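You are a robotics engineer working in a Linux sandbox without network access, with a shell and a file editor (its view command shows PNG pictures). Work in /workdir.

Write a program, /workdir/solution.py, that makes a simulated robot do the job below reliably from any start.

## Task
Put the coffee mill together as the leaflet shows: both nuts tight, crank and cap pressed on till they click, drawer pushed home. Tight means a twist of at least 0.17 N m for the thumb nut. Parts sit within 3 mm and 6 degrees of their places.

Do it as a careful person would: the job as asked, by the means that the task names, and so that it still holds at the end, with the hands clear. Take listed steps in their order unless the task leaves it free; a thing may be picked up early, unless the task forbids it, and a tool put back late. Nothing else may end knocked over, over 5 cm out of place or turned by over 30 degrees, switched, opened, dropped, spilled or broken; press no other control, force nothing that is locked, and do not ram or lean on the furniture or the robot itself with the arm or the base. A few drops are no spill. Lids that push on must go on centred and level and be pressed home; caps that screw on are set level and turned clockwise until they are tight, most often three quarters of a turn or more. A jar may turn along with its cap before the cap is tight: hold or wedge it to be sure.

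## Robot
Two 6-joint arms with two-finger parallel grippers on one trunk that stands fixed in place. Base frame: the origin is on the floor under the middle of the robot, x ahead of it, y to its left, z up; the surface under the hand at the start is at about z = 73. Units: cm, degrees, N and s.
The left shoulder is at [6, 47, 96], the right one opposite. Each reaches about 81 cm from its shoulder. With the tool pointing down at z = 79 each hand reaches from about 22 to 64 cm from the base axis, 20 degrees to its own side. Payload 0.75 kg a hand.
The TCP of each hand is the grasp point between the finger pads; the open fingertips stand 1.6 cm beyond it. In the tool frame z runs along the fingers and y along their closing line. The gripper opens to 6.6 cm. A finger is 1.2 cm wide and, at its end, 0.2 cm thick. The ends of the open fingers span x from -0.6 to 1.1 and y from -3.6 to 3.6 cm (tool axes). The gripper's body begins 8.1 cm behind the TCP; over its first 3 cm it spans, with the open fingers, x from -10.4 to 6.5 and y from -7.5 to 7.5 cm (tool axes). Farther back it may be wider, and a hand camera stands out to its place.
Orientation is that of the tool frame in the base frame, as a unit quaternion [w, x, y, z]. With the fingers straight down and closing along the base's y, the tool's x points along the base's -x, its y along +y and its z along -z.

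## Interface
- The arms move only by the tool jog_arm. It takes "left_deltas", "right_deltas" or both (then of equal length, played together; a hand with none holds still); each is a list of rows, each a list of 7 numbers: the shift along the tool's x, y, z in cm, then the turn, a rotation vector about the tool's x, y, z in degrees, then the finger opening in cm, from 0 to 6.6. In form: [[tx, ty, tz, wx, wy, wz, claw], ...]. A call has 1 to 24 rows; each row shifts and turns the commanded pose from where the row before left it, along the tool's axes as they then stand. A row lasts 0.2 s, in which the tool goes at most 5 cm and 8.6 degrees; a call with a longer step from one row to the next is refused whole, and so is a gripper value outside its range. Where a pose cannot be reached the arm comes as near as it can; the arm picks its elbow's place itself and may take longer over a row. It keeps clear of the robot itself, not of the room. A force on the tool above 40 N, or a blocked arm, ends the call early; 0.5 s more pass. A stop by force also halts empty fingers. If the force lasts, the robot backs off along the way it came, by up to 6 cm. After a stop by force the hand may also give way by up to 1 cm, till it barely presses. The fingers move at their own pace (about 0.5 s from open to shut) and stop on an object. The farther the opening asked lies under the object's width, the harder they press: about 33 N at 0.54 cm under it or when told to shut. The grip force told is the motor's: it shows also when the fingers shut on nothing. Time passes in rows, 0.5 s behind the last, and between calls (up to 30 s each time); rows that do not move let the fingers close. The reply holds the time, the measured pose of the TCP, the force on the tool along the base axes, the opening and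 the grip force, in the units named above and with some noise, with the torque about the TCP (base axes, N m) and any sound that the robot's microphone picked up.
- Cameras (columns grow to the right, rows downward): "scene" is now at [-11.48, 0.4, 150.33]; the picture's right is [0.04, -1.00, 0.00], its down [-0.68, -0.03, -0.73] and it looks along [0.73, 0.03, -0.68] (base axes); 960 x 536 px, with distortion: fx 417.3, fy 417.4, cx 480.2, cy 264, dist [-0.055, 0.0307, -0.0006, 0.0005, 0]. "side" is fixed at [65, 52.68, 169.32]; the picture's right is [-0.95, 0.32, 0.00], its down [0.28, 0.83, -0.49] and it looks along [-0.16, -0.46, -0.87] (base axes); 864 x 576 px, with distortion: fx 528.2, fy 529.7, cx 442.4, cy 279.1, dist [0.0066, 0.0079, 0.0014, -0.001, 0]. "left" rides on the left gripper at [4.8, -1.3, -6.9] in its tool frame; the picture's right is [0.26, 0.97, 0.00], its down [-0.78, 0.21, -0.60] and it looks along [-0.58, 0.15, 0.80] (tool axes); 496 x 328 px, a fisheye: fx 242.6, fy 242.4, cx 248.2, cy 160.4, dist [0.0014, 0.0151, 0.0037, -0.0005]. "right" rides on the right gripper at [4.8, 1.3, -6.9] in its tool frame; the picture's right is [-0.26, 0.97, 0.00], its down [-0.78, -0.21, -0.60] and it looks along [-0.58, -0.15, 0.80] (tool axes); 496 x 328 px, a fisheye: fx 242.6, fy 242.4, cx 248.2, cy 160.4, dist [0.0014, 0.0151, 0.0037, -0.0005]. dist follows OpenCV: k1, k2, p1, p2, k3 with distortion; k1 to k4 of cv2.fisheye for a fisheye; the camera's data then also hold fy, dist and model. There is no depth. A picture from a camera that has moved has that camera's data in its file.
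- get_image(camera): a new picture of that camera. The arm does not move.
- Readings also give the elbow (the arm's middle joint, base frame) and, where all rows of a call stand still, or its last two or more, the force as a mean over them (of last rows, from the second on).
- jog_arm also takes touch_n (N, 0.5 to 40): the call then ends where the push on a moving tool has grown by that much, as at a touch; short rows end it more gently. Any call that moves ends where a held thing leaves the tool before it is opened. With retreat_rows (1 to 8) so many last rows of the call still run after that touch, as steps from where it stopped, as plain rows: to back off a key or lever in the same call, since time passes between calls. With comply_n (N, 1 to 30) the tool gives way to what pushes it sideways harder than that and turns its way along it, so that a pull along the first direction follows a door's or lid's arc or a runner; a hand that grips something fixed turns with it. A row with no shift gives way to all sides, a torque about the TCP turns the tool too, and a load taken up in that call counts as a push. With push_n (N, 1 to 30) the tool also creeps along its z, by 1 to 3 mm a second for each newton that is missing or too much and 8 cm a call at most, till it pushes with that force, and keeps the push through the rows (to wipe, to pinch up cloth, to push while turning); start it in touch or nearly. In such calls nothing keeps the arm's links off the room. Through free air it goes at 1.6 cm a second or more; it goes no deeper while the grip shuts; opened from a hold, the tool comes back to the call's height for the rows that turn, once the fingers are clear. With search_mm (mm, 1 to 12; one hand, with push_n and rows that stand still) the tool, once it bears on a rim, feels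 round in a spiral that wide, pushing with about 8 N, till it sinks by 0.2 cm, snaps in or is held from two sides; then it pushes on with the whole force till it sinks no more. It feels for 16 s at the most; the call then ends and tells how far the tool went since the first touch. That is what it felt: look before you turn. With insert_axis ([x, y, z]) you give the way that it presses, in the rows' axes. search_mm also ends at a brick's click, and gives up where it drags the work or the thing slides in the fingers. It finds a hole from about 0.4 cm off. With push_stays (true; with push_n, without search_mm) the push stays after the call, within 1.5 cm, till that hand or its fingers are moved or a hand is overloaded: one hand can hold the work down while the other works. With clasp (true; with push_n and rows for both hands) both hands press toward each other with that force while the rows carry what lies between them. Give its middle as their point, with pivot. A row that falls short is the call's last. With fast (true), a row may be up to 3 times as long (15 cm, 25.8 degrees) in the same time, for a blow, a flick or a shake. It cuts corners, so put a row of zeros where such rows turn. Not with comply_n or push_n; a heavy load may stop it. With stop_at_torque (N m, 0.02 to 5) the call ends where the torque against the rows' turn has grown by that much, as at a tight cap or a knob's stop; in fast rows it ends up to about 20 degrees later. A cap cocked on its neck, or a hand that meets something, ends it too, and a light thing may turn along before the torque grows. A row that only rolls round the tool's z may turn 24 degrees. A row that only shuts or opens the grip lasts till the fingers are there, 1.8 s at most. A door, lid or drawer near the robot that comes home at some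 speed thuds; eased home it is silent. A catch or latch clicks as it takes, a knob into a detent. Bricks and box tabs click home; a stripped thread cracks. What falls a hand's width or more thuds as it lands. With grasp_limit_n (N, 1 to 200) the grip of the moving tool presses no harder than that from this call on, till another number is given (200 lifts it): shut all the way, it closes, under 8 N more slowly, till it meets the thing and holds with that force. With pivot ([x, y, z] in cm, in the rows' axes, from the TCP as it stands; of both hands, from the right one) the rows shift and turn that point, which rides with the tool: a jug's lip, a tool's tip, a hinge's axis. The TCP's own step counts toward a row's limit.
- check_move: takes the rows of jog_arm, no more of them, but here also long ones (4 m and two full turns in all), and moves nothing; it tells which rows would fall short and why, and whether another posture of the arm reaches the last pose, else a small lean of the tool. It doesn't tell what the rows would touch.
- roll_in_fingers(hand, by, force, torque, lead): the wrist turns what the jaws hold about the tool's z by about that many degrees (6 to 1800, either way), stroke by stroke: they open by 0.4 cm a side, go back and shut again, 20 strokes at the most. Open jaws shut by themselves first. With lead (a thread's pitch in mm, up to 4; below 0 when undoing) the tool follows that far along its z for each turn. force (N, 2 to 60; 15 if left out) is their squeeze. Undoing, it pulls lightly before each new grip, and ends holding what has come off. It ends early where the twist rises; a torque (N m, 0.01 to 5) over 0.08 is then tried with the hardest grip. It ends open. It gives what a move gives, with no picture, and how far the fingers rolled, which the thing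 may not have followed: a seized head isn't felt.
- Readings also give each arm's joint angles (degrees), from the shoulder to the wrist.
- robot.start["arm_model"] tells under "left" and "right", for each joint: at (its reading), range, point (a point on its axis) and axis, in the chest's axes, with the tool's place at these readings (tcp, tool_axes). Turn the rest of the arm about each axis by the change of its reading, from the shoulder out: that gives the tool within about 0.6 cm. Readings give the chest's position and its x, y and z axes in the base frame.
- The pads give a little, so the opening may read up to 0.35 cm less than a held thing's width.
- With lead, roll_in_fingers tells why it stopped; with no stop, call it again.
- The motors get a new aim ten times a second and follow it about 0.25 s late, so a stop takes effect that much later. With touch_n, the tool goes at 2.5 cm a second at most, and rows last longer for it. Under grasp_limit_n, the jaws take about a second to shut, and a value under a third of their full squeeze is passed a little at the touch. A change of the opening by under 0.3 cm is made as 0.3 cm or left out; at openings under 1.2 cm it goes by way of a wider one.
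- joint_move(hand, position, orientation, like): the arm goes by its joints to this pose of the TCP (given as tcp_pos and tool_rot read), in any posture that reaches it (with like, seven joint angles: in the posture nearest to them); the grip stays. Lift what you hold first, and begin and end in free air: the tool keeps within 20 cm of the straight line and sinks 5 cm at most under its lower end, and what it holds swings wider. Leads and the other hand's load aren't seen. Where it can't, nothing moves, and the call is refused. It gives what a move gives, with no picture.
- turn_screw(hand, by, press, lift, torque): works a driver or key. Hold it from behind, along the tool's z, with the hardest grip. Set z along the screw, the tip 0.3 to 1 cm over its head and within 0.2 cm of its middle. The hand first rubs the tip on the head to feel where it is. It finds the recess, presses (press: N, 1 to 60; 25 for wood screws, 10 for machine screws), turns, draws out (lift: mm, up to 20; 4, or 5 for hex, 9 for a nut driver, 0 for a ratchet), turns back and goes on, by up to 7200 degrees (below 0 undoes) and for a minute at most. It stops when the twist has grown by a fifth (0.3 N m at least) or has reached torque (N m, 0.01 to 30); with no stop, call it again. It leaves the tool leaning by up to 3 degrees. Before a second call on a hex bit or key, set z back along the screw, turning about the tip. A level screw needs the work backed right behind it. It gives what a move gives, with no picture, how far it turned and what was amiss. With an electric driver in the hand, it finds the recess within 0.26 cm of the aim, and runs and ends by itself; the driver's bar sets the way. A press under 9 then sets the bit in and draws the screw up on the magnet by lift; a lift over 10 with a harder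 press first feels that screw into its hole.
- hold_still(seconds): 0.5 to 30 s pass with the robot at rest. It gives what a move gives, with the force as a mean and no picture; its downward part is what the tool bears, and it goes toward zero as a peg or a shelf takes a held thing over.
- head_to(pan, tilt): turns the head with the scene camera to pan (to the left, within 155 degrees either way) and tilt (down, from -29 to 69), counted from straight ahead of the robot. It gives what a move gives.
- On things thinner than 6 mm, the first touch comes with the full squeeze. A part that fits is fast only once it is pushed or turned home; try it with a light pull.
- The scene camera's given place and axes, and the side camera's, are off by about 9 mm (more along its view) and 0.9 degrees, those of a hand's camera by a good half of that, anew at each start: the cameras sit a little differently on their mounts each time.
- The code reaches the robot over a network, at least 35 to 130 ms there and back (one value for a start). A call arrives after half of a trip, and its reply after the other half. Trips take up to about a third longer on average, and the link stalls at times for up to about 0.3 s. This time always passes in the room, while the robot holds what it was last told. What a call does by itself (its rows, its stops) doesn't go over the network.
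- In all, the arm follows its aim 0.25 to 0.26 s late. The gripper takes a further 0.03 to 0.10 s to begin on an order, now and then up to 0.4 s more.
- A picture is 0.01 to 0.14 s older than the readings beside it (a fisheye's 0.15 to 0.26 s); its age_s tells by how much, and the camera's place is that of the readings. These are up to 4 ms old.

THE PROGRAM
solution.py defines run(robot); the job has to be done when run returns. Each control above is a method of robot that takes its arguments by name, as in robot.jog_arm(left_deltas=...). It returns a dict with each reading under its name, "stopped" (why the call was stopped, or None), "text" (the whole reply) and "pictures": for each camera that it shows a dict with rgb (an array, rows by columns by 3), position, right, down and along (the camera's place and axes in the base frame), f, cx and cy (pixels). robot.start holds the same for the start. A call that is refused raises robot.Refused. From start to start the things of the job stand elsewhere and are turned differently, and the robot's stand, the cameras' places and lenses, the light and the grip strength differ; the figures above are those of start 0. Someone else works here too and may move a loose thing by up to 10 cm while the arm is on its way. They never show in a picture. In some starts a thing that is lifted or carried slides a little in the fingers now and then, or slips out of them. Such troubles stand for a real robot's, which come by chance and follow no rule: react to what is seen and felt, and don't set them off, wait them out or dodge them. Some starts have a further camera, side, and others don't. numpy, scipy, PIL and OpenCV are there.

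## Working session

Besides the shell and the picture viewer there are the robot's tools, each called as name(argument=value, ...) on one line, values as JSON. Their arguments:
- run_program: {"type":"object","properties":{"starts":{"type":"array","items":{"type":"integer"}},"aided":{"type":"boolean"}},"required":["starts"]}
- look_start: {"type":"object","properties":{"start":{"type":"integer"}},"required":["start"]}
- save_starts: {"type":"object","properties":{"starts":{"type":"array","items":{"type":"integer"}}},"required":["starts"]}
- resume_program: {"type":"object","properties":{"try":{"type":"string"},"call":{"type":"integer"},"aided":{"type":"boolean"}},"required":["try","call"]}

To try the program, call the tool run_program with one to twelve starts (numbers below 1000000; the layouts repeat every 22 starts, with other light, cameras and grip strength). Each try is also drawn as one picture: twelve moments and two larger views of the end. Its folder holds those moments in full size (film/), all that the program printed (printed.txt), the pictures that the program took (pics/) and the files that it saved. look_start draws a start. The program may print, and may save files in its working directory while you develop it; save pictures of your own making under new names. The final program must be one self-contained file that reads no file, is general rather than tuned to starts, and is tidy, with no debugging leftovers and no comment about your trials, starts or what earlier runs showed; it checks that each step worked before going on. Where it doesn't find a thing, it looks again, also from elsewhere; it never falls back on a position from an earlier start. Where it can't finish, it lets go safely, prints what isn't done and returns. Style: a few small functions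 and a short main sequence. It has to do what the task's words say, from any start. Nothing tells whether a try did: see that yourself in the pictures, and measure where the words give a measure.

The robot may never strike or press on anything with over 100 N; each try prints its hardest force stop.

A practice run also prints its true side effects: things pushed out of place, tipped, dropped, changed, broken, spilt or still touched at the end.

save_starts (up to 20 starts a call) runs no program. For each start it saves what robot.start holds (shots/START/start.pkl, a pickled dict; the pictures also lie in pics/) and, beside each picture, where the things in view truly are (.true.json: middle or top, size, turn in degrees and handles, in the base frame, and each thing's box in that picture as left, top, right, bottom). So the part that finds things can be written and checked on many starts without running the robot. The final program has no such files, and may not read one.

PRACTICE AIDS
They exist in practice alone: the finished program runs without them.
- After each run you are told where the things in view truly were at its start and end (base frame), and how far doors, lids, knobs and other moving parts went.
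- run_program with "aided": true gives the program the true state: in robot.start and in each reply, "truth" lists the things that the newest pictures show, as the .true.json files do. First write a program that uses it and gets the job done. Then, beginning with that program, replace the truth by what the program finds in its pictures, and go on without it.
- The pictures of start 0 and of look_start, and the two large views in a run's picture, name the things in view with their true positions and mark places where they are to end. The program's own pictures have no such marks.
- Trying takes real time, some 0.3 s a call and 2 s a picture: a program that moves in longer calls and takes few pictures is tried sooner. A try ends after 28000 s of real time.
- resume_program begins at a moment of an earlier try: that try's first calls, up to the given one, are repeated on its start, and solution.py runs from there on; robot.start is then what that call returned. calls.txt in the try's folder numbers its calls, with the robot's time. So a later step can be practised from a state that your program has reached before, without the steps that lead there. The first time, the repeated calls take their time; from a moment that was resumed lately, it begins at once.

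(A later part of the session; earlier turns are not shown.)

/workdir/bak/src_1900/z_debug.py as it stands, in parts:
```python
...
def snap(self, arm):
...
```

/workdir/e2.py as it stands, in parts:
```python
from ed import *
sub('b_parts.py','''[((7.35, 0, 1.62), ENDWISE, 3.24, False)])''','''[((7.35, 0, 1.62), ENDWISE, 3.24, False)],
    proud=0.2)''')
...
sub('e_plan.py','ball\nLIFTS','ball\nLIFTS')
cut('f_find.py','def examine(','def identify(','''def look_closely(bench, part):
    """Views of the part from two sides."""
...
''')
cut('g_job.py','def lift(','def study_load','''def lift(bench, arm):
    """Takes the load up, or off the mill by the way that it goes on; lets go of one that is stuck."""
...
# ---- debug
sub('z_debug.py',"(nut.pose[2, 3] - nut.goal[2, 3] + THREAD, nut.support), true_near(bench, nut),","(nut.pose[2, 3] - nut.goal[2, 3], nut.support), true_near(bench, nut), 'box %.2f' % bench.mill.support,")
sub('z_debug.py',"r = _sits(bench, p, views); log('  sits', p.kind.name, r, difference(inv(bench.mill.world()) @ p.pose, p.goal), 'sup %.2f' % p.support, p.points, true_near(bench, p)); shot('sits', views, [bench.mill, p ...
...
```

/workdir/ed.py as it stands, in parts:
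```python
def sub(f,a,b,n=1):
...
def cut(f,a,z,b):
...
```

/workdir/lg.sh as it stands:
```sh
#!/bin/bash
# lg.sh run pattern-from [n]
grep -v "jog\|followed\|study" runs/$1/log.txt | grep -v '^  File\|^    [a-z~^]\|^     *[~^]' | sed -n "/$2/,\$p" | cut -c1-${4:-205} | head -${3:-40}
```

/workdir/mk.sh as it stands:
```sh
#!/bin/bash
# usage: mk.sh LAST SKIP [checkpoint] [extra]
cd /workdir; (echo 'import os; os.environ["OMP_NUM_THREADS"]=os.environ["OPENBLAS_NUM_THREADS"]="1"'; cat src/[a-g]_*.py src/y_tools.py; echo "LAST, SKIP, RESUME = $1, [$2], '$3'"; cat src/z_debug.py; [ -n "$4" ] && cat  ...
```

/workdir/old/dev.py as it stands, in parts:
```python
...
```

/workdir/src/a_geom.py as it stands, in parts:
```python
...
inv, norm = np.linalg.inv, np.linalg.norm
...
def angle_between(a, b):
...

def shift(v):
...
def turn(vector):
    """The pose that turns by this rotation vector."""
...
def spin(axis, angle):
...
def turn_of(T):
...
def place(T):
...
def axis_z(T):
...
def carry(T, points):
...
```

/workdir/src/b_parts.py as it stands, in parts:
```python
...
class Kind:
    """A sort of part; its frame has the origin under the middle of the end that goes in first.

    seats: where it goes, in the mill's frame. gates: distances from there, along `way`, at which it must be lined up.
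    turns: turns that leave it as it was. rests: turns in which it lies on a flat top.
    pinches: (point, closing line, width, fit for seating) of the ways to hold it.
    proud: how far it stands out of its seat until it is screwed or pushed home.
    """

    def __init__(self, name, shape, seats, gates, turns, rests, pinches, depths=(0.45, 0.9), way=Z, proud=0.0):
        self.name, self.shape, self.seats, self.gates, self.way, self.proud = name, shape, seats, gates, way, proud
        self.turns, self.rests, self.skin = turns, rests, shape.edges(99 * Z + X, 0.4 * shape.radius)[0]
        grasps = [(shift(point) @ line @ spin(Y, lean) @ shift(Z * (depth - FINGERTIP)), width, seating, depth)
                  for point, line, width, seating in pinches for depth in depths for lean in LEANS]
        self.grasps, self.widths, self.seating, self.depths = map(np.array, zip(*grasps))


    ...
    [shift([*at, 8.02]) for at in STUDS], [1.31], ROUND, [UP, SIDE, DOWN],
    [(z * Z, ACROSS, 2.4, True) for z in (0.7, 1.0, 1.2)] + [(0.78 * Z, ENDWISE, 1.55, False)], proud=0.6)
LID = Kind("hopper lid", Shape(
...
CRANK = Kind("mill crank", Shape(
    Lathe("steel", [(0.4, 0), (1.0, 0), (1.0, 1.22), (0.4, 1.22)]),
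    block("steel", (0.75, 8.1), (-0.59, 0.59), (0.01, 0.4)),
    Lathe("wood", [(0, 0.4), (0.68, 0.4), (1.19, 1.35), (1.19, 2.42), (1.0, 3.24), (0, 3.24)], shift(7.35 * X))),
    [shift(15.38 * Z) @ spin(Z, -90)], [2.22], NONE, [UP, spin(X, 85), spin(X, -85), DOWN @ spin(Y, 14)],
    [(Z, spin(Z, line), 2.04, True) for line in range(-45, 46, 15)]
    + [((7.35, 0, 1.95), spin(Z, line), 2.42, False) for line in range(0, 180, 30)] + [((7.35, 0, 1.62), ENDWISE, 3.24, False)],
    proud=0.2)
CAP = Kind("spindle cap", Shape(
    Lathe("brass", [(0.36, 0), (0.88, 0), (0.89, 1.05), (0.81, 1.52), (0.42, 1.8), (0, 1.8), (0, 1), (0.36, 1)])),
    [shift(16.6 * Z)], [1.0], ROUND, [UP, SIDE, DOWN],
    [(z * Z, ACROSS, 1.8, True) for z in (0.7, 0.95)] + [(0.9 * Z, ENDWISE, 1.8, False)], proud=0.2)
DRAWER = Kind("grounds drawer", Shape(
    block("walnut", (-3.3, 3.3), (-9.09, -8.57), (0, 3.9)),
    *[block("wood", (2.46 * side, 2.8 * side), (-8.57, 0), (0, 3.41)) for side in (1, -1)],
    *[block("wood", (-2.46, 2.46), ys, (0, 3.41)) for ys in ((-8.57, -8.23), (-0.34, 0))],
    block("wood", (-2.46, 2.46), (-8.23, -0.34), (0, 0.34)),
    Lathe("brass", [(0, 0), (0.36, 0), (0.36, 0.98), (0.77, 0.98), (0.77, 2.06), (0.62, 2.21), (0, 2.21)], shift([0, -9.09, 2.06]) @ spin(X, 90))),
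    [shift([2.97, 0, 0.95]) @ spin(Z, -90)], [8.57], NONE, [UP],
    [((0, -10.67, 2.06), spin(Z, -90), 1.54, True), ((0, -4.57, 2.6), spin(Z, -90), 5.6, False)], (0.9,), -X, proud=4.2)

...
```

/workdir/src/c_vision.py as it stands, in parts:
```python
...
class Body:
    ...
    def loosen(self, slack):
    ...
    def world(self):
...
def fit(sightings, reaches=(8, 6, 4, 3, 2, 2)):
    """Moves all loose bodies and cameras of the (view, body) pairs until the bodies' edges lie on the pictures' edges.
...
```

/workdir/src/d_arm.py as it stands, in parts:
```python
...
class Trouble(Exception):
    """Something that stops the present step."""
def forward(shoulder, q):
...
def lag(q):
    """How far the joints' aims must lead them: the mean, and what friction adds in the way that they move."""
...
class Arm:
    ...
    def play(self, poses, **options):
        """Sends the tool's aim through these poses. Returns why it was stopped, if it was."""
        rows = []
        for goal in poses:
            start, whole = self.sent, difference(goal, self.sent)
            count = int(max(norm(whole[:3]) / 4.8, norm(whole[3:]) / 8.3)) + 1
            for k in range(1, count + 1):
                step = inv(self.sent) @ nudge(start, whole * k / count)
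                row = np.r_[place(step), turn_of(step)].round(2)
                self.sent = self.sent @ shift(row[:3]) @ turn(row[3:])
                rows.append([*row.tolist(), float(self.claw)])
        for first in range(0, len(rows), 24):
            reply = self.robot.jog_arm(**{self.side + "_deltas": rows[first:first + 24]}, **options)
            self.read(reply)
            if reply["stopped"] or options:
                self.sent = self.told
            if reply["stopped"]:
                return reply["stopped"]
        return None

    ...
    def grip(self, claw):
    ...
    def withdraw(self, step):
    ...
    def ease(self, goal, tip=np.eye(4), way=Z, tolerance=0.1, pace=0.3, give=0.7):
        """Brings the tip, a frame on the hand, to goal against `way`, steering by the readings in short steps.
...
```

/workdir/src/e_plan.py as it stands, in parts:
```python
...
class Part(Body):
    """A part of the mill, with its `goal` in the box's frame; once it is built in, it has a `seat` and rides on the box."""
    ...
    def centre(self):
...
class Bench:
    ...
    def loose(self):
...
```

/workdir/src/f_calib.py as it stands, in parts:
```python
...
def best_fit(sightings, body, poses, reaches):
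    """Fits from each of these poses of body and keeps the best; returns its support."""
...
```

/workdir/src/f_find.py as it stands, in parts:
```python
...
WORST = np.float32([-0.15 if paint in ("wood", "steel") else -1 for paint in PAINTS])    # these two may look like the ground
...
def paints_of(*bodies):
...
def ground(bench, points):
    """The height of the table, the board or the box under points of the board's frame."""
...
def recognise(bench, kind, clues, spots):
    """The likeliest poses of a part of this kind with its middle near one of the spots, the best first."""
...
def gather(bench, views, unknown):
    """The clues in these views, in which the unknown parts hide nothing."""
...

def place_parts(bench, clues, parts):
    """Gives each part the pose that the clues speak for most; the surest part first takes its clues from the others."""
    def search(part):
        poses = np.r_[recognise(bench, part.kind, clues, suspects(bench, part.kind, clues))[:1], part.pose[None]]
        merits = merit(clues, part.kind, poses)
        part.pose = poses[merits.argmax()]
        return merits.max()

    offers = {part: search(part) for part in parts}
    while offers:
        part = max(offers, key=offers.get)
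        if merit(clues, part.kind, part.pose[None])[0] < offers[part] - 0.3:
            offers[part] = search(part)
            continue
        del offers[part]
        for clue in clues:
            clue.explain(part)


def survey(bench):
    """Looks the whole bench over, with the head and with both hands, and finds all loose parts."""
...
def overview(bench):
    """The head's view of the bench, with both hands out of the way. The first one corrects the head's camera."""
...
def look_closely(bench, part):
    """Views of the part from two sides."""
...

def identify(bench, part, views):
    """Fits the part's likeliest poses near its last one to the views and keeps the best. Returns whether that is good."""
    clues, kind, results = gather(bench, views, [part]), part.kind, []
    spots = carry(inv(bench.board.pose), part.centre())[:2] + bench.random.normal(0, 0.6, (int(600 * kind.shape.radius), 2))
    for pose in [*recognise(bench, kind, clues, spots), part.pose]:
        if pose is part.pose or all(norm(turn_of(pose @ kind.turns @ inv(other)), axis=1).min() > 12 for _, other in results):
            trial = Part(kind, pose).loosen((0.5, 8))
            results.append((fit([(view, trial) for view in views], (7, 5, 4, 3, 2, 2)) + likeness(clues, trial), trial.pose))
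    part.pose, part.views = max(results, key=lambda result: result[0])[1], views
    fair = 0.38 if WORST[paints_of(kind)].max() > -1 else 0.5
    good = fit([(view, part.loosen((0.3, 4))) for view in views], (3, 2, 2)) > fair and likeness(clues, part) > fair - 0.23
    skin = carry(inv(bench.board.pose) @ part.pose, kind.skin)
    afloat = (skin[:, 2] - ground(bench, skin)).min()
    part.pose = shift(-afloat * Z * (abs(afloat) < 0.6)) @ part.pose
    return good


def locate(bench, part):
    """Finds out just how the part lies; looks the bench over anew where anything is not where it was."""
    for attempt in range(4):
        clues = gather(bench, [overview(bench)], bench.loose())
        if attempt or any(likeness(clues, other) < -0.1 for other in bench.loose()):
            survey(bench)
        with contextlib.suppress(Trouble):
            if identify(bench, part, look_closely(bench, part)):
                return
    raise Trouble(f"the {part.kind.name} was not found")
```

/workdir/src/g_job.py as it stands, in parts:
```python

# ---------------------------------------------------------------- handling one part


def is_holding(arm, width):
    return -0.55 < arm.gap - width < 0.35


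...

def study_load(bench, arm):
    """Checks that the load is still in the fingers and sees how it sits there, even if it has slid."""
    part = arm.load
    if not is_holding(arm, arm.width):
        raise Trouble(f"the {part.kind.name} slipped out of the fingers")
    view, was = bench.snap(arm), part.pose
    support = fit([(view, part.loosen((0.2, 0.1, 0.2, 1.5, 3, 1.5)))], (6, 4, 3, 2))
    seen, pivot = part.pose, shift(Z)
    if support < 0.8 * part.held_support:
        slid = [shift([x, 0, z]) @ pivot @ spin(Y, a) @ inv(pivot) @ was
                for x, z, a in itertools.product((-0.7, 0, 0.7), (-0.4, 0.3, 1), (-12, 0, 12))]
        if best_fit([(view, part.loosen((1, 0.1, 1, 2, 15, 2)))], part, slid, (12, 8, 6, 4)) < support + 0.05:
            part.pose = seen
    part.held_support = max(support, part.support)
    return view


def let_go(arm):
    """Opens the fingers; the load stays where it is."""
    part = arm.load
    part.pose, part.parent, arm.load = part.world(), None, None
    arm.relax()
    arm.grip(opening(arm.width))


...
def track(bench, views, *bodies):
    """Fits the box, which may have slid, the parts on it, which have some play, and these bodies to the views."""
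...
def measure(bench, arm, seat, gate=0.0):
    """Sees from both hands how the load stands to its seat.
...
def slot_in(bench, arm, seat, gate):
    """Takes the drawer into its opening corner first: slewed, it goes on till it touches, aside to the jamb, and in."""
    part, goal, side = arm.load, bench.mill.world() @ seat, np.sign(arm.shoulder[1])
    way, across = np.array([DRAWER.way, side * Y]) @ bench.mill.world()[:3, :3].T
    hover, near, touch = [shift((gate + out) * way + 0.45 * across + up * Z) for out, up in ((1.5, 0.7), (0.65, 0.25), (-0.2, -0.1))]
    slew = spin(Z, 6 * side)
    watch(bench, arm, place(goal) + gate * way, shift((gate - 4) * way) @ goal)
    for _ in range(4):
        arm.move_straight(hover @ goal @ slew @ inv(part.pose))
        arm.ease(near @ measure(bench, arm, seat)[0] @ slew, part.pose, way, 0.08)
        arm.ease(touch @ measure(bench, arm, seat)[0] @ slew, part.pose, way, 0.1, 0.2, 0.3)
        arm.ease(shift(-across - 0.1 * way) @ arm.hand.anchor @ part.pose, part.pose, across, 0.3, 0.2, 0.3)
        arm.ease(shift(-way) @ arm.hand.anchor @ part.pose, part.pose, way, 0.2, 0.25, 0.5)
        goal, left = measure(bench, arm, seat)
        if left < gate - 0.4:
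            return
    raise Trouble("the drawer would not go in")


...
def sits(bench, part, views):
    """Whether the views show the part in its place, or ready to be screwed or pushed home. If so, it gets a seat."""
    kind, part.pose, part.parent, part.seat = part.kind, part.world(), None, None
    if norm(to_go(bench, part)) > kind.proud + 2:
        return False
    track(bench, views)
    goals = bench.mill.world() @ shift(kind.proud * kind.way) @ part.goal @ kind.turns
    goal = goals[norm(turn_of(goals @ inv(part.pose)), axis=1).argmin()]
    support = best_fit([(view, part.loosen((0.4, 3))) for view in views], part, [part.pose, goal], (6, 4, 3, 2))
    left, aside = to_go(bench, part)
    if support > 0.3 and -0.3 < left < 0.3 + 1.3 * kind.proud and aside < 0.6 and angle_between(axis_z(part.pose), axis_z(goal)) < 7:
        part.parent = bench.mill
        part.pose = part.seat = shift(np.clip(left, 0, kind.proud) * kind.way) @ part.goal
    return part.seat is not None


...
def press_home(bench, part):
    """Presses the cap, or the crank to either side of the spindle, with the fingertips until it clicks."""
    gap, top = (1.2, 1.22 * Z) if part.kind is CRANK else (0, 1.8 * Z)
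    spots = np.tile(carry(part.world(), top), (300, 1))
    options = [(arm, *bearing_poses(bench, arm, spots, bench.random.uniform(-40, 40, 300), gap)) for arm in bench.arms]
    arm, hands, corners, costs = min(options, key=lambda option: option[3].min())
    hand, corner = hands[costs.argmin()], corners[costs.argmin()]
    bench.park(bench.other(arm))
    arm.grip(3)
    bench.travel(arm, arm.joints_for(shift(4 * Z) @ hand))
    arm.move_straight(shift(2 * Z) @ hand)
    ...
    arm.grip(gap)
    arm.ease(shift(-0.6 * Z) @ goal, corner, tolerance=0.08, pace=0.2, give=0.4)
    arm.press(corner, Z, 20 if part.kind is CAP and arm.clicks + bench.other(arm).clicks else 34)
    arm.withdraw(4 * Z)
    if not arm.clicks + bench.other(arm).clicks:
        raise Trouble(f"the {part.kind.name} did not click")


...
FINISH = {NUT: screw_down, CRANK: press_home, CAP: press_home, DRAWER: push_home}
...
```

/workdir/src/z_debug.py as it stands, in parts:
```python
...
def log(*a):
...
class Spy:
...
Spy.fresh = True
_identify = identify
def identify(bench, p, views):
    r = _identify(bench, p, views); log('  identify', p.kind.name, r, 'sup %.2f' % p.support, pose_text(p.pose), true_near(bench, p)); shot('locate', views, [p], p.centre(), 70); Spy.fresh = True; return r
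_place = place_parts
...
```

View /workdir/v/t.png

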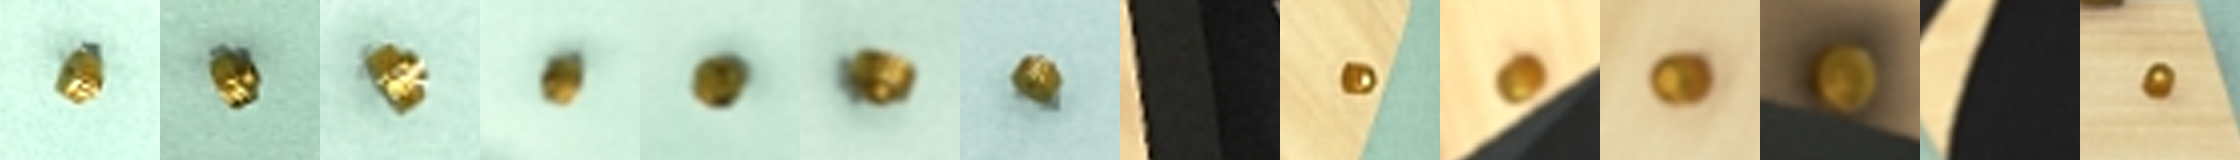

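```bash
cd /workdir; grep -h "  top.*" runs/040_*/log.txt runs/039_*/log.txt runs/038_*/log.txt | awk '{$1=$2=$3="";print}' | cut -c1-150 | awk 'BEGIN{FS="true"}{print}' | grep "yaw" | sort -k12 | head -70
```

```text
   top [-0.06 -0.09 0.19 0.4 0.19 -0.91] sup 0.37 true [-0.2 -3.9 17.1] tilt 1 yaw -89.0 err [0.09 0.03 0.06]
   top [-0. -0.06 0.16 -0.37 -1.69 2.88] sup 0.25 true [ 0.3 -4. 17.7] tilt 8 yaw -86.0 err [-0.16 0.18 -0.52]
   top [ 0.1 0.01 0.1 2.36 -1.55 1.43] sup 0.54 true [ 0. -3.8 17.1] tilt 1 yaw -92.0 err [ 0.12 -0.02 -0.16]
   top [ 0.07 0.01 0.09 3.11 -1.01 0.83] sup 0.60 true [ 0. -3.8 17.1] tilt 1 yaw -95.0 err [ 0.07 -0.03 -0.21]
   top [ 0.09 -0.05 0.13 2.89 -0.35 -0.79] sup 0.52 true [ 0. -3.9 17.1] tilt 1 yaw -91.0 err [-0.01 0. -0.17]
   top [ 0.09 0.02 0.07 2.68 -1.58 0.73] sup 0.64 true [ 0. -3.9 17.1] tilt 1 yaw -93.0 err [ 0.1 0.08 -0.21]
   top [ 0.06 0.02 0.1 2.61 -0.71 2.83] sup 0.51 true [ 0. -3.9 17.1] tilt 1 yaw -96.0 err [ 0.18 0.12 -0.17]
   top [ 0.05 -0. 0.1 2.63 -0.64 -0.19] sup 0.57 true [ 0. -3.9 17.1] tilt 1 yaw -98.0 err [-0.03 0.09 -0.18]
   top [ 0.08 -0.07 0.15 2.58 -1.21 0.21] sup 0.56 true [ 0. -4.1 17.1] tilt 2 yaw -96.0 err [ 0.03 0.21 -0.12]
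   top [-0.01 -0.07 0.16 0.43 0.34 -0. ] sup 0.66 true [ 0.1 -0.1 17.7] tilt 1 yaw 98.0 err [-0.12 0.01 -0.04]
   top [-0.02 -0.08 0.18 0.43 0.09 -0. ] sup 0.63 true [ 0.1 -0.2 17.7] tilt 1 yaw -65.0 err [-0.12 0.11 -0.02]
   top [-0.05 -0.11 0.22 0.57 0.11 -0. ] sup 0.71 true [ 0.1 -0.3 17.7] tilt 1 yaw 154.0 err [-0.1 0.18 0.02]
   top [ 0.07 0.01 0.1 2.63 -0.45 0.83] sup 0.55 true [ 0.1 -3.9 17.1] tilt 1 yaw -90.0 err [ 0.02 0.07 -0.17]
   top [ 0.16 0.02 0.11 2.21 -2.07 1.17] sup 0.61 true [ 0.1 -3.9 17.1] tilt 1 yaw -99.0 err [ 0.09 0.13 -0.14]
   top [ 0.08 -0.07 0.1 2.08 -0.01 1.95] sup 0.54 true [ 0.1 -4. 17.1] tilt 2 yaw -88.0 err [ 0.11 0.11 -0.14]
   top [ 0.15 -0.02 0.11 1.88 -1.94 2.58] sup 0.58 true [ 0.2 -3.9 17.2] tilt 1 yaw -89.0 err [ 0.07 0.06 -0.21]
   top [ 0.09 -0.1 0.17 3.22 -0.35 1.72] sup 0.55 true [ 0.2 -4.1 17. ] tilt 3 yaw -94.0 err [-0. 0.16 -0.05]
   top [ 0.05 -0.12 0.14 -1.43 0.08 1.47] sup 0.37 true [ 0.3 -3.9 17.1] tilt 1 yaw -88.0 err [-0.18 0.04 0.13]
   top [-0.01 -0.09 0.2 0.56 0.18 -0. ] sup 0.78 true [-0. -0.1 17.7] tilt 1 yaw -26.0 err [-0. 0. 0.]
   top [-0.05 -0.16 0.19 0.8 -0.03 0. ] sup 0.74 true [-0.1 -0.3 17.7] tilt 2 yaw 118.0 err [ 0.01 0.14 -0.01]
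   top [ 0.06 -0.13 0.13 0.76 0.58 -0.76] sup 0.58 true [-0.1 -3.8 17.1] tilt 1 yaw -90.0 err [ 0.09 -0.12 -0.02]
   top [ 0.06 -0. 0.09 3.58 -2. -0.86] sup 0.57 true [-0.1 -4. 17.1] tilt 2 yaw -90.0 err [ 0.02 0.14 -0.25]
   top [ 0.01 -0.06 0.15 3.11 2.02 0.76] sup 0.55 true [-0.1 -4. 17.1] tilt 2 yaw -98.0 err [ 0.23 0.13 -0.16]
   top [ 0.03 -0.04 0.16 1.78 0.58 -2.19] sup 0.54 true [-0.4 -3.8 17.2] tilt 0 yaw -93.0 err [ 0.27 -0.07 -0.15]
   top [ 0.02 -0.08 0.14 0.35 0.28 -0. ] sup 0.68 true [ 0. -0.1 17.7] tilt 1 yaw 169.0 err [ 0.02 0.01 -0.06]
   top [ 0.02 -0.1 0.14 1.11 0.41 -0. ] sup 0.62 true [ 0. -0.3 17.7] tilt 2 yaw -141.0 err [-0.02 0.17 -0.06]
   top [ 0.02 -0.09 0.14 0.2 0.25 -0. ] sup 0.62 true [ 0. -0.3 17.7] tilt 2 yaw -91.0 err [-0. 0.21 -0.06]
   top [ 0.01 -0.08 0.2 0.86 0.05 -0. ] sup 0.72 true [ 0. -0.3 17.7] tilt 2 yaw 43.0 err [ 0. 0.2 -0. ]
   top [ 0.03 -0.11 0.15 0.25 0.3 -0. ] sup 0.62 true [ 0.1 -0.2 17.7] tilt 1 yaw -15.0 err [-0.07 0.08 -0.05]
   top [ 0.04 -0.09 0.12 0.89 0.21 -0. ] sup 0.67 true [ 0.1 -0.3 17.7] tilt 2 yaw -59.0 err [-0.05 0.19 -0.08]
   top [ 0.03 -0.12 0.13 1.65 -0.38 -0.3 ] sup 0.53 true [ 0.1 -4. 17.1] tilt 1 yaw -92.0 err [-0.11 0.06 -0.07]
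   top [ 0.05 -0.07 0.43 0.2 0.11 -0. ] sup 0.58 true [ 0.2 -0.2 17.9] tilt 16 yaw -45.0 err [-0.15 0.12 0.03]
   top [ 0.01 -0.07 0.16 0.42 0.17 -0. ] sup 0.67 true [-0. -0.1 17.7] tilt 1 yaw -45.0 err [ 0.02 0.03 -0.04]
   top [ 0.01 -0.1 0.16 0.85 0.28 -0. ] sup 0.59 true [-0.1 -0.3 17.7] tilt 2 yaw 125.0 err [ 0.08 0.2 -0.04]
   top [ 0.01 0.06 0.27 -0.13 0.07 -0. ] sup 0.17 true [1.7 4.7 8.5] tilt 0 yaw -58.0 err [-1.69 -4.64 9.27]
```

```bash
cd /workdir; ./lg.sh 040_start57 "CHECKPOINT 7 " 42 200;  ./lg.sh 040_start47 "CHECKPOINT 7 " 75 200
```

```text
 944 2008  132 CHECKPOINT 7 call 944
 944 2008  132 > assemble 
 944 2008  132 > locate 
 949 2013  133   overview mill [ 0.37 -0.22  0.7 ] sup 0.59 board [55.82 -4.7  74.6 ] true [0.1 0.  1. ]
 956 2020  134   identify mill crank True sup 0.53 [61.44 10.53 75.65] tilt 85.3@-1 yaw 89.3 true [ 7.4 19.1  1.1] tilt 85 yaw 90.0 err [-0.45  0.11  0.08]
 956 2020  134 > fetch 
 956 2024  136 > pick left mill crank tilt 36 az -84 v depth 0.45
 967 2030  137   eased True 3 [-0.1   0.05 -1.13] left [-0.06  0.02  0.1  -0.16  0.08 -0.19]
 968 2030  137 > lift 
 970 2032  137 > set_down 
 980 2039  137   eased False 6 [-0.01 -0.06 -1.51] left [-0.18  0.13 -0.35  0.31 -0.05 -0.34]
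 980 2039  137 > let_go 
 983 2040  137 > locate 
 987 2043  137   overview mill [ 0.39 -0.22  0.71] sup 0.59 board [55.82 -4.7  74.6 ] true [0.1 0.  1. ]
 992 2050  139   identify mill crank True sup 0.54 [27.89 -0.5  74.18] tilt 87.5@-59 yaw 31.2 true [-23.9   4.9  -0.4] tilt 85 yaw 32.0 err [-0.32  0.18  0.06]
 992 2055  141 > pick right mill crank tilt 45 az 121 v depth 0.45
1003 2062  141   eased True 3 [ 0.04 -0.16 -1.  ] left [ 0.02  0.09  0.   -0.04  0.1  -0.21]
1004 2062  141 > lift 
1006 2063  141 > set_down 
1015 2068  141   eased False 6 [ 0.01 -0.03 -1.69] left [-0.09 -0.23 -0.45 -0.37  0.28 -0.33]
1015 2068  141 > let_go 
1018 2069  141 > locate 
1021 2072  142   overview mill [ 0.39 -0.22  0.67] sup 0.59 board [55.82 -4.7  74.6 ] true [0.1 0.  1. ]
1026 2077  143   identify mill crank True sup 0.64 [34.8   1.88 73.13] tilt 1.3@128 yaw -149.6 true [-24.5   5.2   0.1] tilt 0 yaw -149.0 err [-0.15 -0.21  0.02]
1026 2078  143 > pick left mill crank tilt 55 az -104 v depth 0.45
1040 2084  144   eased True 5 [-0.03  0.33 -1.19] left [ 0.01 -0.07  0.05 -0.17 -0.25  0.3 ]
1041 2084  144 > lift 
1043 2088  144 > insert 
1047 2093  145 > pass_gate 2.22
1052 2101  145   measure mill crank off [ 0.26 -0.11  3.64 -0.06 -0.76 -0.28] sup 0.51 box 0.51 lean [-0.19 -0.26] mill [ 0.22 -0.16  0.47] true [ 0.1 -3.8 20.6] tilt 1 yaw -87.0 err [ 0.04 -0.03  0.0
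1055 2103  145   eased True 3 [-0.26  0.11 -1.07] left [-0.02 -0.   -0.08 -0.07 -0.4   0.01]
1057 2104  145   measure mill crank off [0.04 0.03 2.71 0.01 0.45 0.91] sup 0.48 box 0.50 lean [-0.21 -0.35] mill [ 0.2  -0.13  0.36] true [ 0.  -3.7 19.7] tilt 1 yaw -87.0 err [0.01 0.01 0.01]
1063 2108  146   eased True 6 [-0.04 -0.03 -0.99] left [ 0.04 -0.02  0.18  0.16 -0.03  0.22]
1065 2111  147   measure mill crank off [ 0.14 -0.19  1.65 -4.38 -3.91  1.29] sup 0.52 box 0.55 lean [-0.48 -0.51] mill [ 0.12 -0.14  0.32] true [-0.1 -3.6 18.9] tilt 5 yaw -87.0 err [ 0.07 -0.13  0.0
1067 2113  147   measure mill crank off [-0.04 -0.02  1.61 -4.31 -3.47  2.39] sup 0.54 box 0.55 lean [-0.39 -0.47] mill [ 0.11 -0.14  0.28] true [-0.1 -3.6 18.8] tilt 5 yaw -87.0 err [ 0.06 -0.05  0.0
1071 2117  147   eased False 4 [ 0.04  0.02 -1.71] left [-0.1   0.05 -1.26  0.45  0.53 -0.38]
1073 2121  148   measure mill crank off [ 0.26 -0.19  1.16 -7.02 -4.49  1.13] sup 0.50 box 0.56 lean [-0.26 -0.03] mill [ 0.17 -0.13  0.44] true [ 0.2 -3.7 18.5] tilt 6 yaw -86.0 err [-0.05 -0.03  0.1
1073 2122  148 > let_go 
1078 2129  149   sits mill crank False [0.99 0.23] sup 0.52 416 true [ 0.1 -3.5 18.5] tilt 7 yaw -86.0 err [ 0.07  0.13 -0.12]
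1078 2130  149 TROUBLE in assemble the mill crank does not sit in its place
1078 2130  149 > recover 
1085 2137  149 > assemble 
1043 2047  152 CHECKPOINT 7 call 1043
1043 2047  152 > assemble 
1043 2047  152 > locate 
1049 2053  152   overview mill [-0.42 -0.66 -6.88] sup 0.60 board [55.5  -9.35 74.5 ] true [-0.3 -0.6 -7. ]
1054 2061  154   identify mill crank True sup 0.55 [56.96 16.91 75.5 ] tilt 82.8@4 yaw 94.2 true [-0.7 30.8  1.1] tilt 85 yaw 94.0 err [0.24 0.11 0.12]
1054 2061  154 > fetch 
1054 2064  156 > pick left mill crank tilt 7 az 9 ^ depth 0.45
1065 2069  156   eased True 5 [-0.21  0.15 -1.63] left [-0.11 -0.08 -0.02 -0.22 -0.2  -0.08]
1066 2070  156 > lift 
1068 2071  156 > set_down 
1069 2072  156 TROUBLE in set_down the left arm was stopped in row 5 (left hand): the held thing left the tool
1069 2072  156 TROUBLE in fetch the left arm was stopped in row 5 (left hand): the held thing left the tool
1069 2072  156 TROUBLE in assemble the left arm was stopped in row 5 (left hand): the held thing left the tool
1069 2072  156 > recover 
1070 2072  156 > let_go 
1076 2075  156 > assemble 
1076 2075  156 > locate 
1078 2077  156   overview mill [-0.41 -0.66 -6.87] sup 0.61 board [55.51 -9.35 74.5 ] true [-0.3 -0.6 -7. ]
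1084 2084  158   identify mill crank True sup 0.64 [63.54 19.75 75.88] tilt 107.2@179 yaw 86.3 true [ 2.7 34.   0.3] tilt 113 yaw 88.0 err [0.49 0.15 0.08]
1084 2084  158 > fetch 
1084 2086  160 > pick left mill crank tilt 19 az -26 ^ depth 0.45
1097 2093  160   eased False 5 [-0.3  -0.01 -1.4 ] left [-0.02  0.09 -0.53  0.1   0.25 -0.04]
1100 2094  160 TROUBLE in pick the fingers missed the mill crank
1100 2094  160 TROUBLE in fetch the fingers missed the mill crank
1100 2094  160 TROUBLE in assemble the fingers missed the mill crank
1100 2094  160 > recover 
1104 2096  160 > assemble 
1104 2096  160 > locate 
1106 2101  160   overview mill [-0.42 -0.66 -6.82] sup 0.60 board [55.5  -9.35 74.5 ] true [-0.3 -0.6 -7. ]
1113 2108  162   identify mill crank True sup 0.69 [63.62 19.63 76.07] tilt 113.8@-179 yaw 87.7 true [ 2.7 34.   0.3] tilt 113 yaw 88.0 err [ 0.6  -0.    0.16]
1113 2108  162 > fetch 
1113 2109  163 > pick left mill crank tilt 24 az -2 ^ depth 0.45
1124 2115  164   eased False 5 [-0.19  0.29 -1.35] left [-0.09 -0.   -0.42  0.14  0.13 -0.03]
1126 2116  164 > lift 
1127 2117  164 TROUBLE in pick the mill crank slipped out of the fingers
1127 2117  164 TROUBLE in fetch the mill crank slipped out of the fingers
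1127 2117  164 TROUBLE in assemble the mill crank slipped out of the fingers
1127 2117  164 > recover 
1128 2117  164 > let_go 
1134 2120  164 > assemble 
1134 2120  164 > locate 
1136 2122  164   overview mill [-0.42 -0.65 -6.84] sup 0.60 board [55.5  -9.36 74.5 ] true [-0.3 -0.6 -7. ]
1142 2130  166   identify mill crank True sup 0.57 [64.65 19.59 75.81] tilt 98.8@177 yaw 85.6 true [ 3.9 34.1  0.3] tilt 113 yaw 87.0 err [0.44 0.01 0.17]
1142 2130  166 > fetch 
1142 2132  168 > pick left mill crank tilt 40 az -82 ^ depth 0.45
1155 2139  168   eased True 7 [-0.37 -0.1  -1.42] left [-0.07  0.07  0.   -0.09  0.1  -0.22]
1156 2140  168 > lift 
1158 2141  168 > set_down 
1168 2147  168   eased False 6 [-0.03  0.01 -1.52] left [ 0.01  0.04 -0.34  0.12  0.05 -0.03]
1168 2147  168 > let_go 
1171 2148  168 > locate 
1175 2152  168   overview mill [-0.41 -0.66 -6.87] sup 0.60 board [55.5  -9.35 74.5 ] true [-0.3 -0.6 -7. ]
1180 2157  170   identify mill crank True sup 0.52 [27.95  9.93 74.  ] tilt 83.2@90 yaw -0.5 true [-26.   18.6  -0.4] tilt 85 yaw 0.0 err [0.23 0.06 0.08]
1180 2159  171 > pick left mill crank tilt 41 az -90 ^ depth 0.45
1194 2165  172   eased True 5 [-0.15  0.1  -1.31] left [-0.06  0.07 -0.05  0.16 -0.11 -0.16]
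1195 2166  172 > lift 
1197 2167  172 > set_down 
1208 2176  172   eased False 6 [ 0.1   0.12 -1.56] left [-0.04  0.13 -0.43 -0.34 -0.23  0.46]
1208 2176  172 > let_go 
1211 2177  172 > locate 
1215 2180  172   overview mill [-0.41 -0.66 -6.91] sup 0.60 board [55.51 -9.35 74.5 ] true [-0.3 -0.6 -7. ]
1220 2186  173   identify mill crank True sup 0.65 [29.69 14.96 73.12] tilt 1.0@-88 yaw -61.3 true [-26.2  18.6   0.1] tilt 0 yaw -61.0 err [0.18 0.17 0.06]
1221 2187  174 > pick right mill crank tilt 31 az 103 ^ depth 0.45
1233 2192  174   eased True 5 [-0.28  0.31 -0.94] left [-0.09 -0.05  0.04 -0.07  0.22  0.03]
1234 2193  174 > lift 
1236 2194  174 > insert 
1239 2197  174 > pass_gate 2.22
1244 2203  175   measure mill crank off [ 0.08 -0.21  5.12  3.68 -0.66 -2.19] sup 0.50 box 0.81 lean [-0.56 -0.48] mill [-0.35 -0.64 -7.09] true [-0.2 -3.9 21.9] tilt 3 yaw -99.0 err [ 0.11 -0.11 -0.0
1255 2207  175   eased True 11 [-0.08  0.21 -2.55] left [ 0.   -0.01  0.11  0.   -0.04 -0.08]
1257 2209  176   measure mill crank off [ 0.02 -0.03  2.47 -0.27 -0.18  0.12] sup 0.55 box 0.80 lean [-0.91 -0.7 ] mill [-0.35 -0.64 -7.1 ] true [-0.2 -3.5 19.5] tilt 1 yaw -97.0 err [ 0.08 -0.09 -0.0
1261 2211  176   eased True 4 [-0.02  0.03 -0.75] left [-0.05  0.08  0.13  0.1  -0.13  0.11]
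1263 2213  176   measure mill crank off [ 0.06 -0.05  1.64 -0.07 -0.04 -0.31] sup 0.52 box 0.81 lean [-0.76 -0.42] mill [-0.35 -0.64 -7.  ] true [-0.2 -3.6 18.6] tilt 1 yaw -98.0 err [ 0.12 -0.03  0.0
1265 2215  177   measure mill crank off [-0.01  0.08  1.61 -0.11 -0.01 -0.21] sup 0.54 box 0.81 lean [-0.83 -0.41] mill [-0.35 -0.63 -7.02] true [-0.2 -3.6 18.6] tilt 1 yaw -98.0 err [ 0.13 -0.05  0.0
1273 2223  177   eased False 8 [ 0.01 -0.08 -1.71] left [-0.14 -0.04 -0.28 -0.6   0.34  0.08]
1275 2224  177   measure mill crank off [ 0.11  0.1   0.2  -0.07  0.46 -0.2 ] sup 0.54 box 0.80 lean [-0.87  0.3 ] mill [-0.31 -0.63 -6.99] true [ 0.  -3.6 17.2] tilt 1 yaw -98.0 err [ 0.06 -0.03  0.0
```

```bash
cd /workdir; cat > e1.py <<'E'
from ed import *
# 1 resync
sub('d_arm.py','''            if reply["stopped"] or options:
                self.sent = self.told
''','''            if reply["stopped"] or options:    # the robot has chosen its own aim: the less the hand leans, the more it leads
                self.sent = forward(self.shoulder, self.q + np.clip(1 - self.force[2] / 6.5, 0, 1) * lag(self.q)[0])
''')
# 2
sub('g_job.py','''else 34)
    arm.withdraw(4 * Z)''','''else 34)
    arm.grip(3)
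    arm.withdraw(4 * Z)''')
# 3
cut('g_job.py','def study_load(','def let_go(','''def try_poses(part, views, poses, slack):
    """Fits the load to the views from each of these poses too; keeps the best and says so, if that is clearly better."""
    seen, support = part.pose, part.support
    better = best_fit([(view, part.loosen(slack)) for view in views], part, poses, (12, 8, 6, 4)) > support + 0.05
    if not better:
        part.pose, part.support = seen, support
    return better


def study_load(bench, arm):
    """Checks that the load is still in the fingers and sees how it sits there, even if it has slid."""
    part = arm.load
    if not is_holding(arm, arm.width):
        raise Trouble(f"the {part.kind.name} slipped out of the fingers")
    view, was = bench.snap(arm), part.pose
    if fit([(view, part.loosen((0.2, 0.1, 0.2, 1.5, 3, 1.5)))], (6, 4, 3, 2)) < 0.8 * part.held_support:
        slid = [shift([x, 0, z]) @ PINCH @ spin(Y, a) @ inv(PINCH) @ was
                for x, z, a in itertools.product((-0.7, 0, 0.7), (-0.4, 0.3, 1), (-12, 0, 12))]
        try_poses(part, [view], slid, (1, 0.1, 1, 2, 15, 2))
    part.held_support = part.support
    return view


''')
sub('g_job.py','''def is_holding(''','''PINCH = shift(Z)                              # where on the hand a part turns if it gives in the fingers


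def is_holding(''')
sub('g_job.py','''one part


PINCH''','''one part

PINCH''')
sub('g_job.py','''    part = arm.load
    views = [study_load(bench, arm), bench.snap(bench.other(arm))]
    track(bench, views, part.loosen((0.3, 4) if part.kind is DRAWER else (0.15, 0.05, 0.15, 1, 2, 1)))
''','''    part = arm.load
    views, slack = [study_load(bench, arm), bench.snap(bench.other(arm))], (0.15, 0.05, 0.15, 1, 2, 1)
    track(bench, views, part.loosen((0.3, 4) if part.kind is DRAWER else slack))
    if part.kind is CRANK and part.support < 0.47:
        try_poses(part, views, PINCH @ turn(bench.random.normal(0, 5, (20, 3))) @ inv(PINCH) @ part.pose, (0.3, 0.05, 0.3, 8, 8, 8))
        track(bench, views, part.loosen(slack))
''')
sub('g_job.py','''    """Fits the load to the views from each of these poses too; keeps the best and says so, if that is clearly better."""
    seen, support = part.pose, part.support
    better = best_fit([(view, part.loosen(slack)) for view in views], part, poses, (12, 8, 6, 4)) > support + 0.05
    if not better:
        part.pose, part.support = seen, support
    return better
''','''    """Fits the load to the views from each of these poses too; keeps the best if that is clearly better."""
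    seen, support = part.pose, part.support
    if best_fit([(view, part.loosen(slack)) for view in views], part, poses, (12, 8, 6, 4)) < support + 0.05:
        part.pose, part.support = seen, support
''')
# 5
sub('g_job.py','''    goal, left = measure(bench, arm, seat)
    for _ in range(8):
        free = arm.ease(shift(max(left - 3, kind.proud - 0.3) * way)''','''    goal, left = measure(bench, arm, seat)
    end = kind.proud + (0.1 if kind is CAP else -0.3)         # a cap that is half pressed on may catch too high
    for _ in range(8):
        free = arm.ease(shift(max(left - 3, end) * way)''')
# 6 sits
sub('g_job.py','''    if support > 0.3 and -0.3 < left < 0.3 + 1.3 * kind.proud and aside < 0.6 and angle_between(axis_z(part.pose), axis_z(goal)) < 7:
        part.parent = bench.mill
        part.pose = part.seat = shift(np.clip(left, 0, kind.proud) * kind.way) @ part.goal
''','''    tilt, yaw = angle_between(axis_z(part.pose), axis_z(goal)), abs(turn_of(goal @ inv(part.pose))[2]) * (len(kind.turns) < 3)
    if support > 0.35 and -0.3 < left < kind.hang and aside < 0.6 and tilt < (11 if kind is CRANK else 7) and yaw < 6:
        part.parent = bench.mill
        part.pose = part.seat = shift(max(left, 0) * (kind in FINISH) * kind.way) @ part.goal
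''')
sub('b_parts.py','''    proud: how far it stands out of its seat until it is screwed or pushed home.
''','''    proud: how far it stands out of its seat until it is screwed or pushed home. hang: how far it may do so at most.
''')
sub('b_parts.py','''way=Z, proud=0.0):
        self.name, self.shape, self.seats, self.gates, self.way, self.proud = name, shape, seats, gates, way, proud
''','''way=Z, proud=0.0, hang=0.3):
        self.name, self.shape, self.seats, self.gates = name, shape, seats, gates
        self.way, self.proud, self.hang = way, proud, hang
''')
sub('b_parts.py','proud=0.6)','proud=0.6, hang=1.08)')
sub('b_parts.py','''    proud=0.2)
CAP''','''    proud=0.2, hang=1.4)
CAP''')
sub('b_parts.py','''1.8, False)], proud=0.2)''','''1.8, False)], proud=0.2, hang=0.6)''')
sub('b_parts.py','proud=4.2)','proud=4.2, hang=5.8)')
# 4
sub('f_find.py','''def place_parts(bench, clues, parts):''','''def on_the_mill(bench, part):
    """Poses of a part that has got to its seat, or nearly; none unless it is its turn."""
    poses = bench.mill.world() @ shift(np.outer(part.kind.proud + np.array([0, 0.5, 1]), part.kind.way)) @ part.goal
    return poses if part is bench.loose()[0] else poses[:0]


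def place_parts(bench, clues, parts):''')
sub('f_find.py','''[:1], part.pose[None]]''','''[:1], part.pose[None], on_the_mill(bench, part)]''')
cut('f_find.py','def identify(',None,'''def identify(bench, part, views):
    """Fits the part's likeliest poses near its last one to the views. If the best is good, keeps it and says so."""
    clues, kind, poses = gather(bench, views, [part]), part.kind, []
    spots = carry(inv(bench.board.pose), part.centre())[:2] + bench.random.normal(0, 0.6, (int(600 * kind.shape.radius), 2))
    for pose in recognise(bench, kind, clues, spots):
        if all(norm(turn_of(pose @ kind.turns @ inv(other)), axis=1).min() > 12 for other in poses):
            poses.append(pose)
    poses += [part.pose] + [pose for pose in on_the_mill(bench, part) if norm(place(pose) - place(part.pose)) < 3]
    best = max([Part(kind, pose).loosen((0.5, 8)) for pose in poses],
               key=lambda trial: fit([(view, trial) for view in views], (7, 5, 4, 3, 2, 2)) + likeness(clues, trial))
    fair = 0.38 if WORST[paints_of(kind)].max() > -1 else 0.5
    if fit([(view, best.loosen((0.3, 4))) for view in views], (3, 2, 2)) < fair or likeness(clues, best) < fair - 0.23:
        return False
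    skin = carry(inv(bench.board.pose) @ best.pose, kind.skin)
    afloat = (skin[:, 2] - ground(bench, skin)).min()
    part.pose, part.views = shift(-afloat * Z * (abs(afloat) < 0.6)) @ best.pose, views
    return True


def lookalikes(bench, part):
    """The loose parts of other kinds that may be taken for this one from afar."""
    return [other for other in bench.loose() if other.kind is not part.kind
            and paints_of(other)[0] == paints_of(part)[0] and abs(other.shape.radius - part.shape.radius) < 1]


def locate(bench, part):
    """Finds out just how the part lies; looks the bench over anew where anything is not where it was."""
    for attempt in range(4):
        clues = gather(bench, [overview(bench)], bench.loose())
        if attempt or any(likeness(clues, other) < -0.1 for other in bench.loose()):
            survey(bench)
        for other in [part] + lookalikes(bench, part):
            part.pose, other.pose = other.pose, part.pose
            with contextlib.suppress(Trouble):
                if identify(bench, part, look_closely(bench, part)):
                    return
            part.pose, other.pose = other.pose, part.pose
    raise Trouble(f"the {part.kind.name} was not found")
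''')
sub('z_debug.py','''r = _identify(bench, p, views); log('  identify', p.kind.name, r, 'sup %.2f' % p.support,''','''r = _identify(bench, p, views); log('  identify', p.kind.name, r, 'sup %.2f like %.2f' % (Spy.best.support, Spy.like),''')
sub('z_debug.py','''_identify = identify
''','''_likeness = likeness
def likeness(clues, p):
    Spy.best = p; Spy.like = _likeness(clues, p); return Spy.like
_identify = identify
''')
E
python3 e1.py; cat t_mock.py | head -70
```

```text
"""kinematic dry run: no pictures, no contact"""
import dev
from dev import *
class Mock(Fake):
    Refused=KeyError
    def __init__(s,n):
        super().__init__(n);s.state=dict(s.start);s.calls=0
    def attach(s,b): s.b=b;s.sent={a.side:a.sent for a in b.arms}
    def jog_arm(s,**k):
        side='left' if 'left_deltas' in k else 'right';arm=s.b.arms[side=='right'];T=s.sent[side];s.calls+=1;q=arm.q
        for r in k[side+'_deltas']:
            assert norm(r[:3])<=5 and norm(r[3:6])<=8.6 and 0<=r[6]<=6.6
            T=T@shift(r[:3])@turn(r[3:6]);a=inverse(arm.shoulder,T);sag,play=lag(a);q=np.clip(q,a-sag-play,a-sag+play)
        P=forward(arm.shoulder,q)
        s.sent[side]=P if 'push_n' in k else T
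        s.state.update({side+'_tcp_pos':place(P).tolist(),side+'_tool_rot':np.roll(Rotation.from_matrix(P[:3,:3]).as_quat(),1).tolist(),side+'_finger_gap':r[6] or s.width,'stopped':None,'text':'snap' if s.pressing else '',side+'_torque':[0,0,s.calls*.02]})
        return dict(s.state)
def fake_fit(sightings,*a):
    for v,b in sightings:b.support=.8;b.points=100
    return .8
def fake_best(sightings,body,poses,r):
    body.pose=poses[0 if body.kind is DRAWER and len(poses)>10 else -1 if len(poses)==2 and r[0]==6 and body.slack[0]==.4 else 0]
    return fake_fit(sightings)
dev.fit,dev.best_fit=fake_fit,fake_best;dev.recentre=lambda v,b,r:b.pose;dev.locate=lambda b,p:loc(b,p);dev.overview=lambda b:[b.park(a) for a in b.arms]
def loc(b,p):
    dev.overview(b)
    if R.picked is p and norm(to_go(b,p))>3:
        r=min(p.kind.rests,key=lambda r:abs(r[2,2]-p.pose[2,2])+abs(r[2,1]-p.pose[2,1]));T=spin(Z,bearing(p.pose[:,0]))@r
        p.pose=resting(p.kind,T,np.r_[p.centre()[:2],place(b.board.pose)[2]+TABLE])
Bench.snap=lambda s,a:None
_pick=dev.pick
def pk(b,a,p,g,h): R.width=p.kind.widths[g];R.picked=p;print(' pick',a.side[0],end='');_pick(b,a,p,g,h)
dev.pick=pk
_press=Arm.press
def pr(s,*a): R.pressing=1;_press(s,*a);R.pressing=0
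Arm.press=pr
_tr=dev.track
def tr(b,v,*a):
    _tr(b,v,*a)
    for p in b.seated():
        if p.kind is NUT and not a:p.pose=p.goal
dev.track=tr
_sh=dev.shove
def sh(b,s):print(' shove',s,end='');_sh(b,s)
dev.shove=sh
_tt=dev.turn_until_tight
def tt(b,a,n,g):print(' turn',a.side[0],len(g)-1,'tilt %.0f'%angle_between(axis_z(g[0]),-Z),'elbow',a.joints_for(b.mill.world()@n.goal@g)[[0,-1],2].round(),'pitch',a.joints_for(b.mill.world()@n.goal@g)[[0,-1],4].round(),end='');R.width=2.4;_tt(b,a,n,g)
dev.turn_until_tight=tt
for n in map(int,sys.argv[1:]):
    R=Mock(n);R.pressing=0;R.picked=None;R.width=0;b=Bench(R);R.attach(b);b.board.pose=pickle.load(open(f'data/{n}.pkl','rb'))['bench']['board'];G=pickle.load(open(f'data/gt{n}.pkl','rb'))
    for p in b.parts:
        g=[g for g in G if g['name']==p.kind.name and g['idx'][0]==0][0];G=[h for h in G if h is not g];p.pose=g['pose']
    for p in b.parts:
        t=time.time();print(n,p.kind.name,end='');persist(b,assemble,p);print(' calls',R.calls,'%.0fs'%(time.time()-t))
    persist(b,put_back);print(' box',place(b.mill.pose))
```

```bash
cd /workdir; (python3 t_mock.py 3 > /tmp/m3.txt 2>&1 &) ; python3 t_mock.py 8 | cut -c1-150; sleep 5; cut -c1-150 /tmp/m3.txt; ./mk.sh 10 ""
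```

```text
8 burr spindle pick l calls 33 1s
8 burr ring pick l calls 86 1s
8 bean hopper pick r calls 144 1s
8 thumb nut pick r turn l 5 tilt 28 elbow [66. 65.] pitch [44. 45.] calls 244 4s
8 thumb nut pick r pick r turn r 3 tilt 50 elbow [50. 67.] pitch [46. 20.] calls 372 7s
8 hopper lid pick r calls 429 1s
8 setting collar pick r calls 481 1s
8 mill crank pick l calls 548 1s
8 spindle cap pick r calls 607 1s
8 grounds drawer pick r calls 706 1s
 box [0. 0. 0.]
3 burr spindle pick l calls 36 1s
3 burr ring pick r calls 89 1s
3 bean hopper pick r calls 147 1s
3 thumb nut pick r turn l 5 tilt 42 elbow [56. 53.] pitch [34. 38.] calls 247 4s
3 thumb nut pick r turn r 5 tilt 60 elbow [57. 90.] pitch [63. 22.] calls 351 3s
3 hopper lid pick r calls 406 1s
3 setting collar pick r calls 460 1s
3 mill crank pick l pick l pick r calls 581 4s
3 spindle cap pick r calls 637 1s
3 grounds drawer pick r calls 731 1s
 box [0. 0. 0.]
2100 solution.py
```

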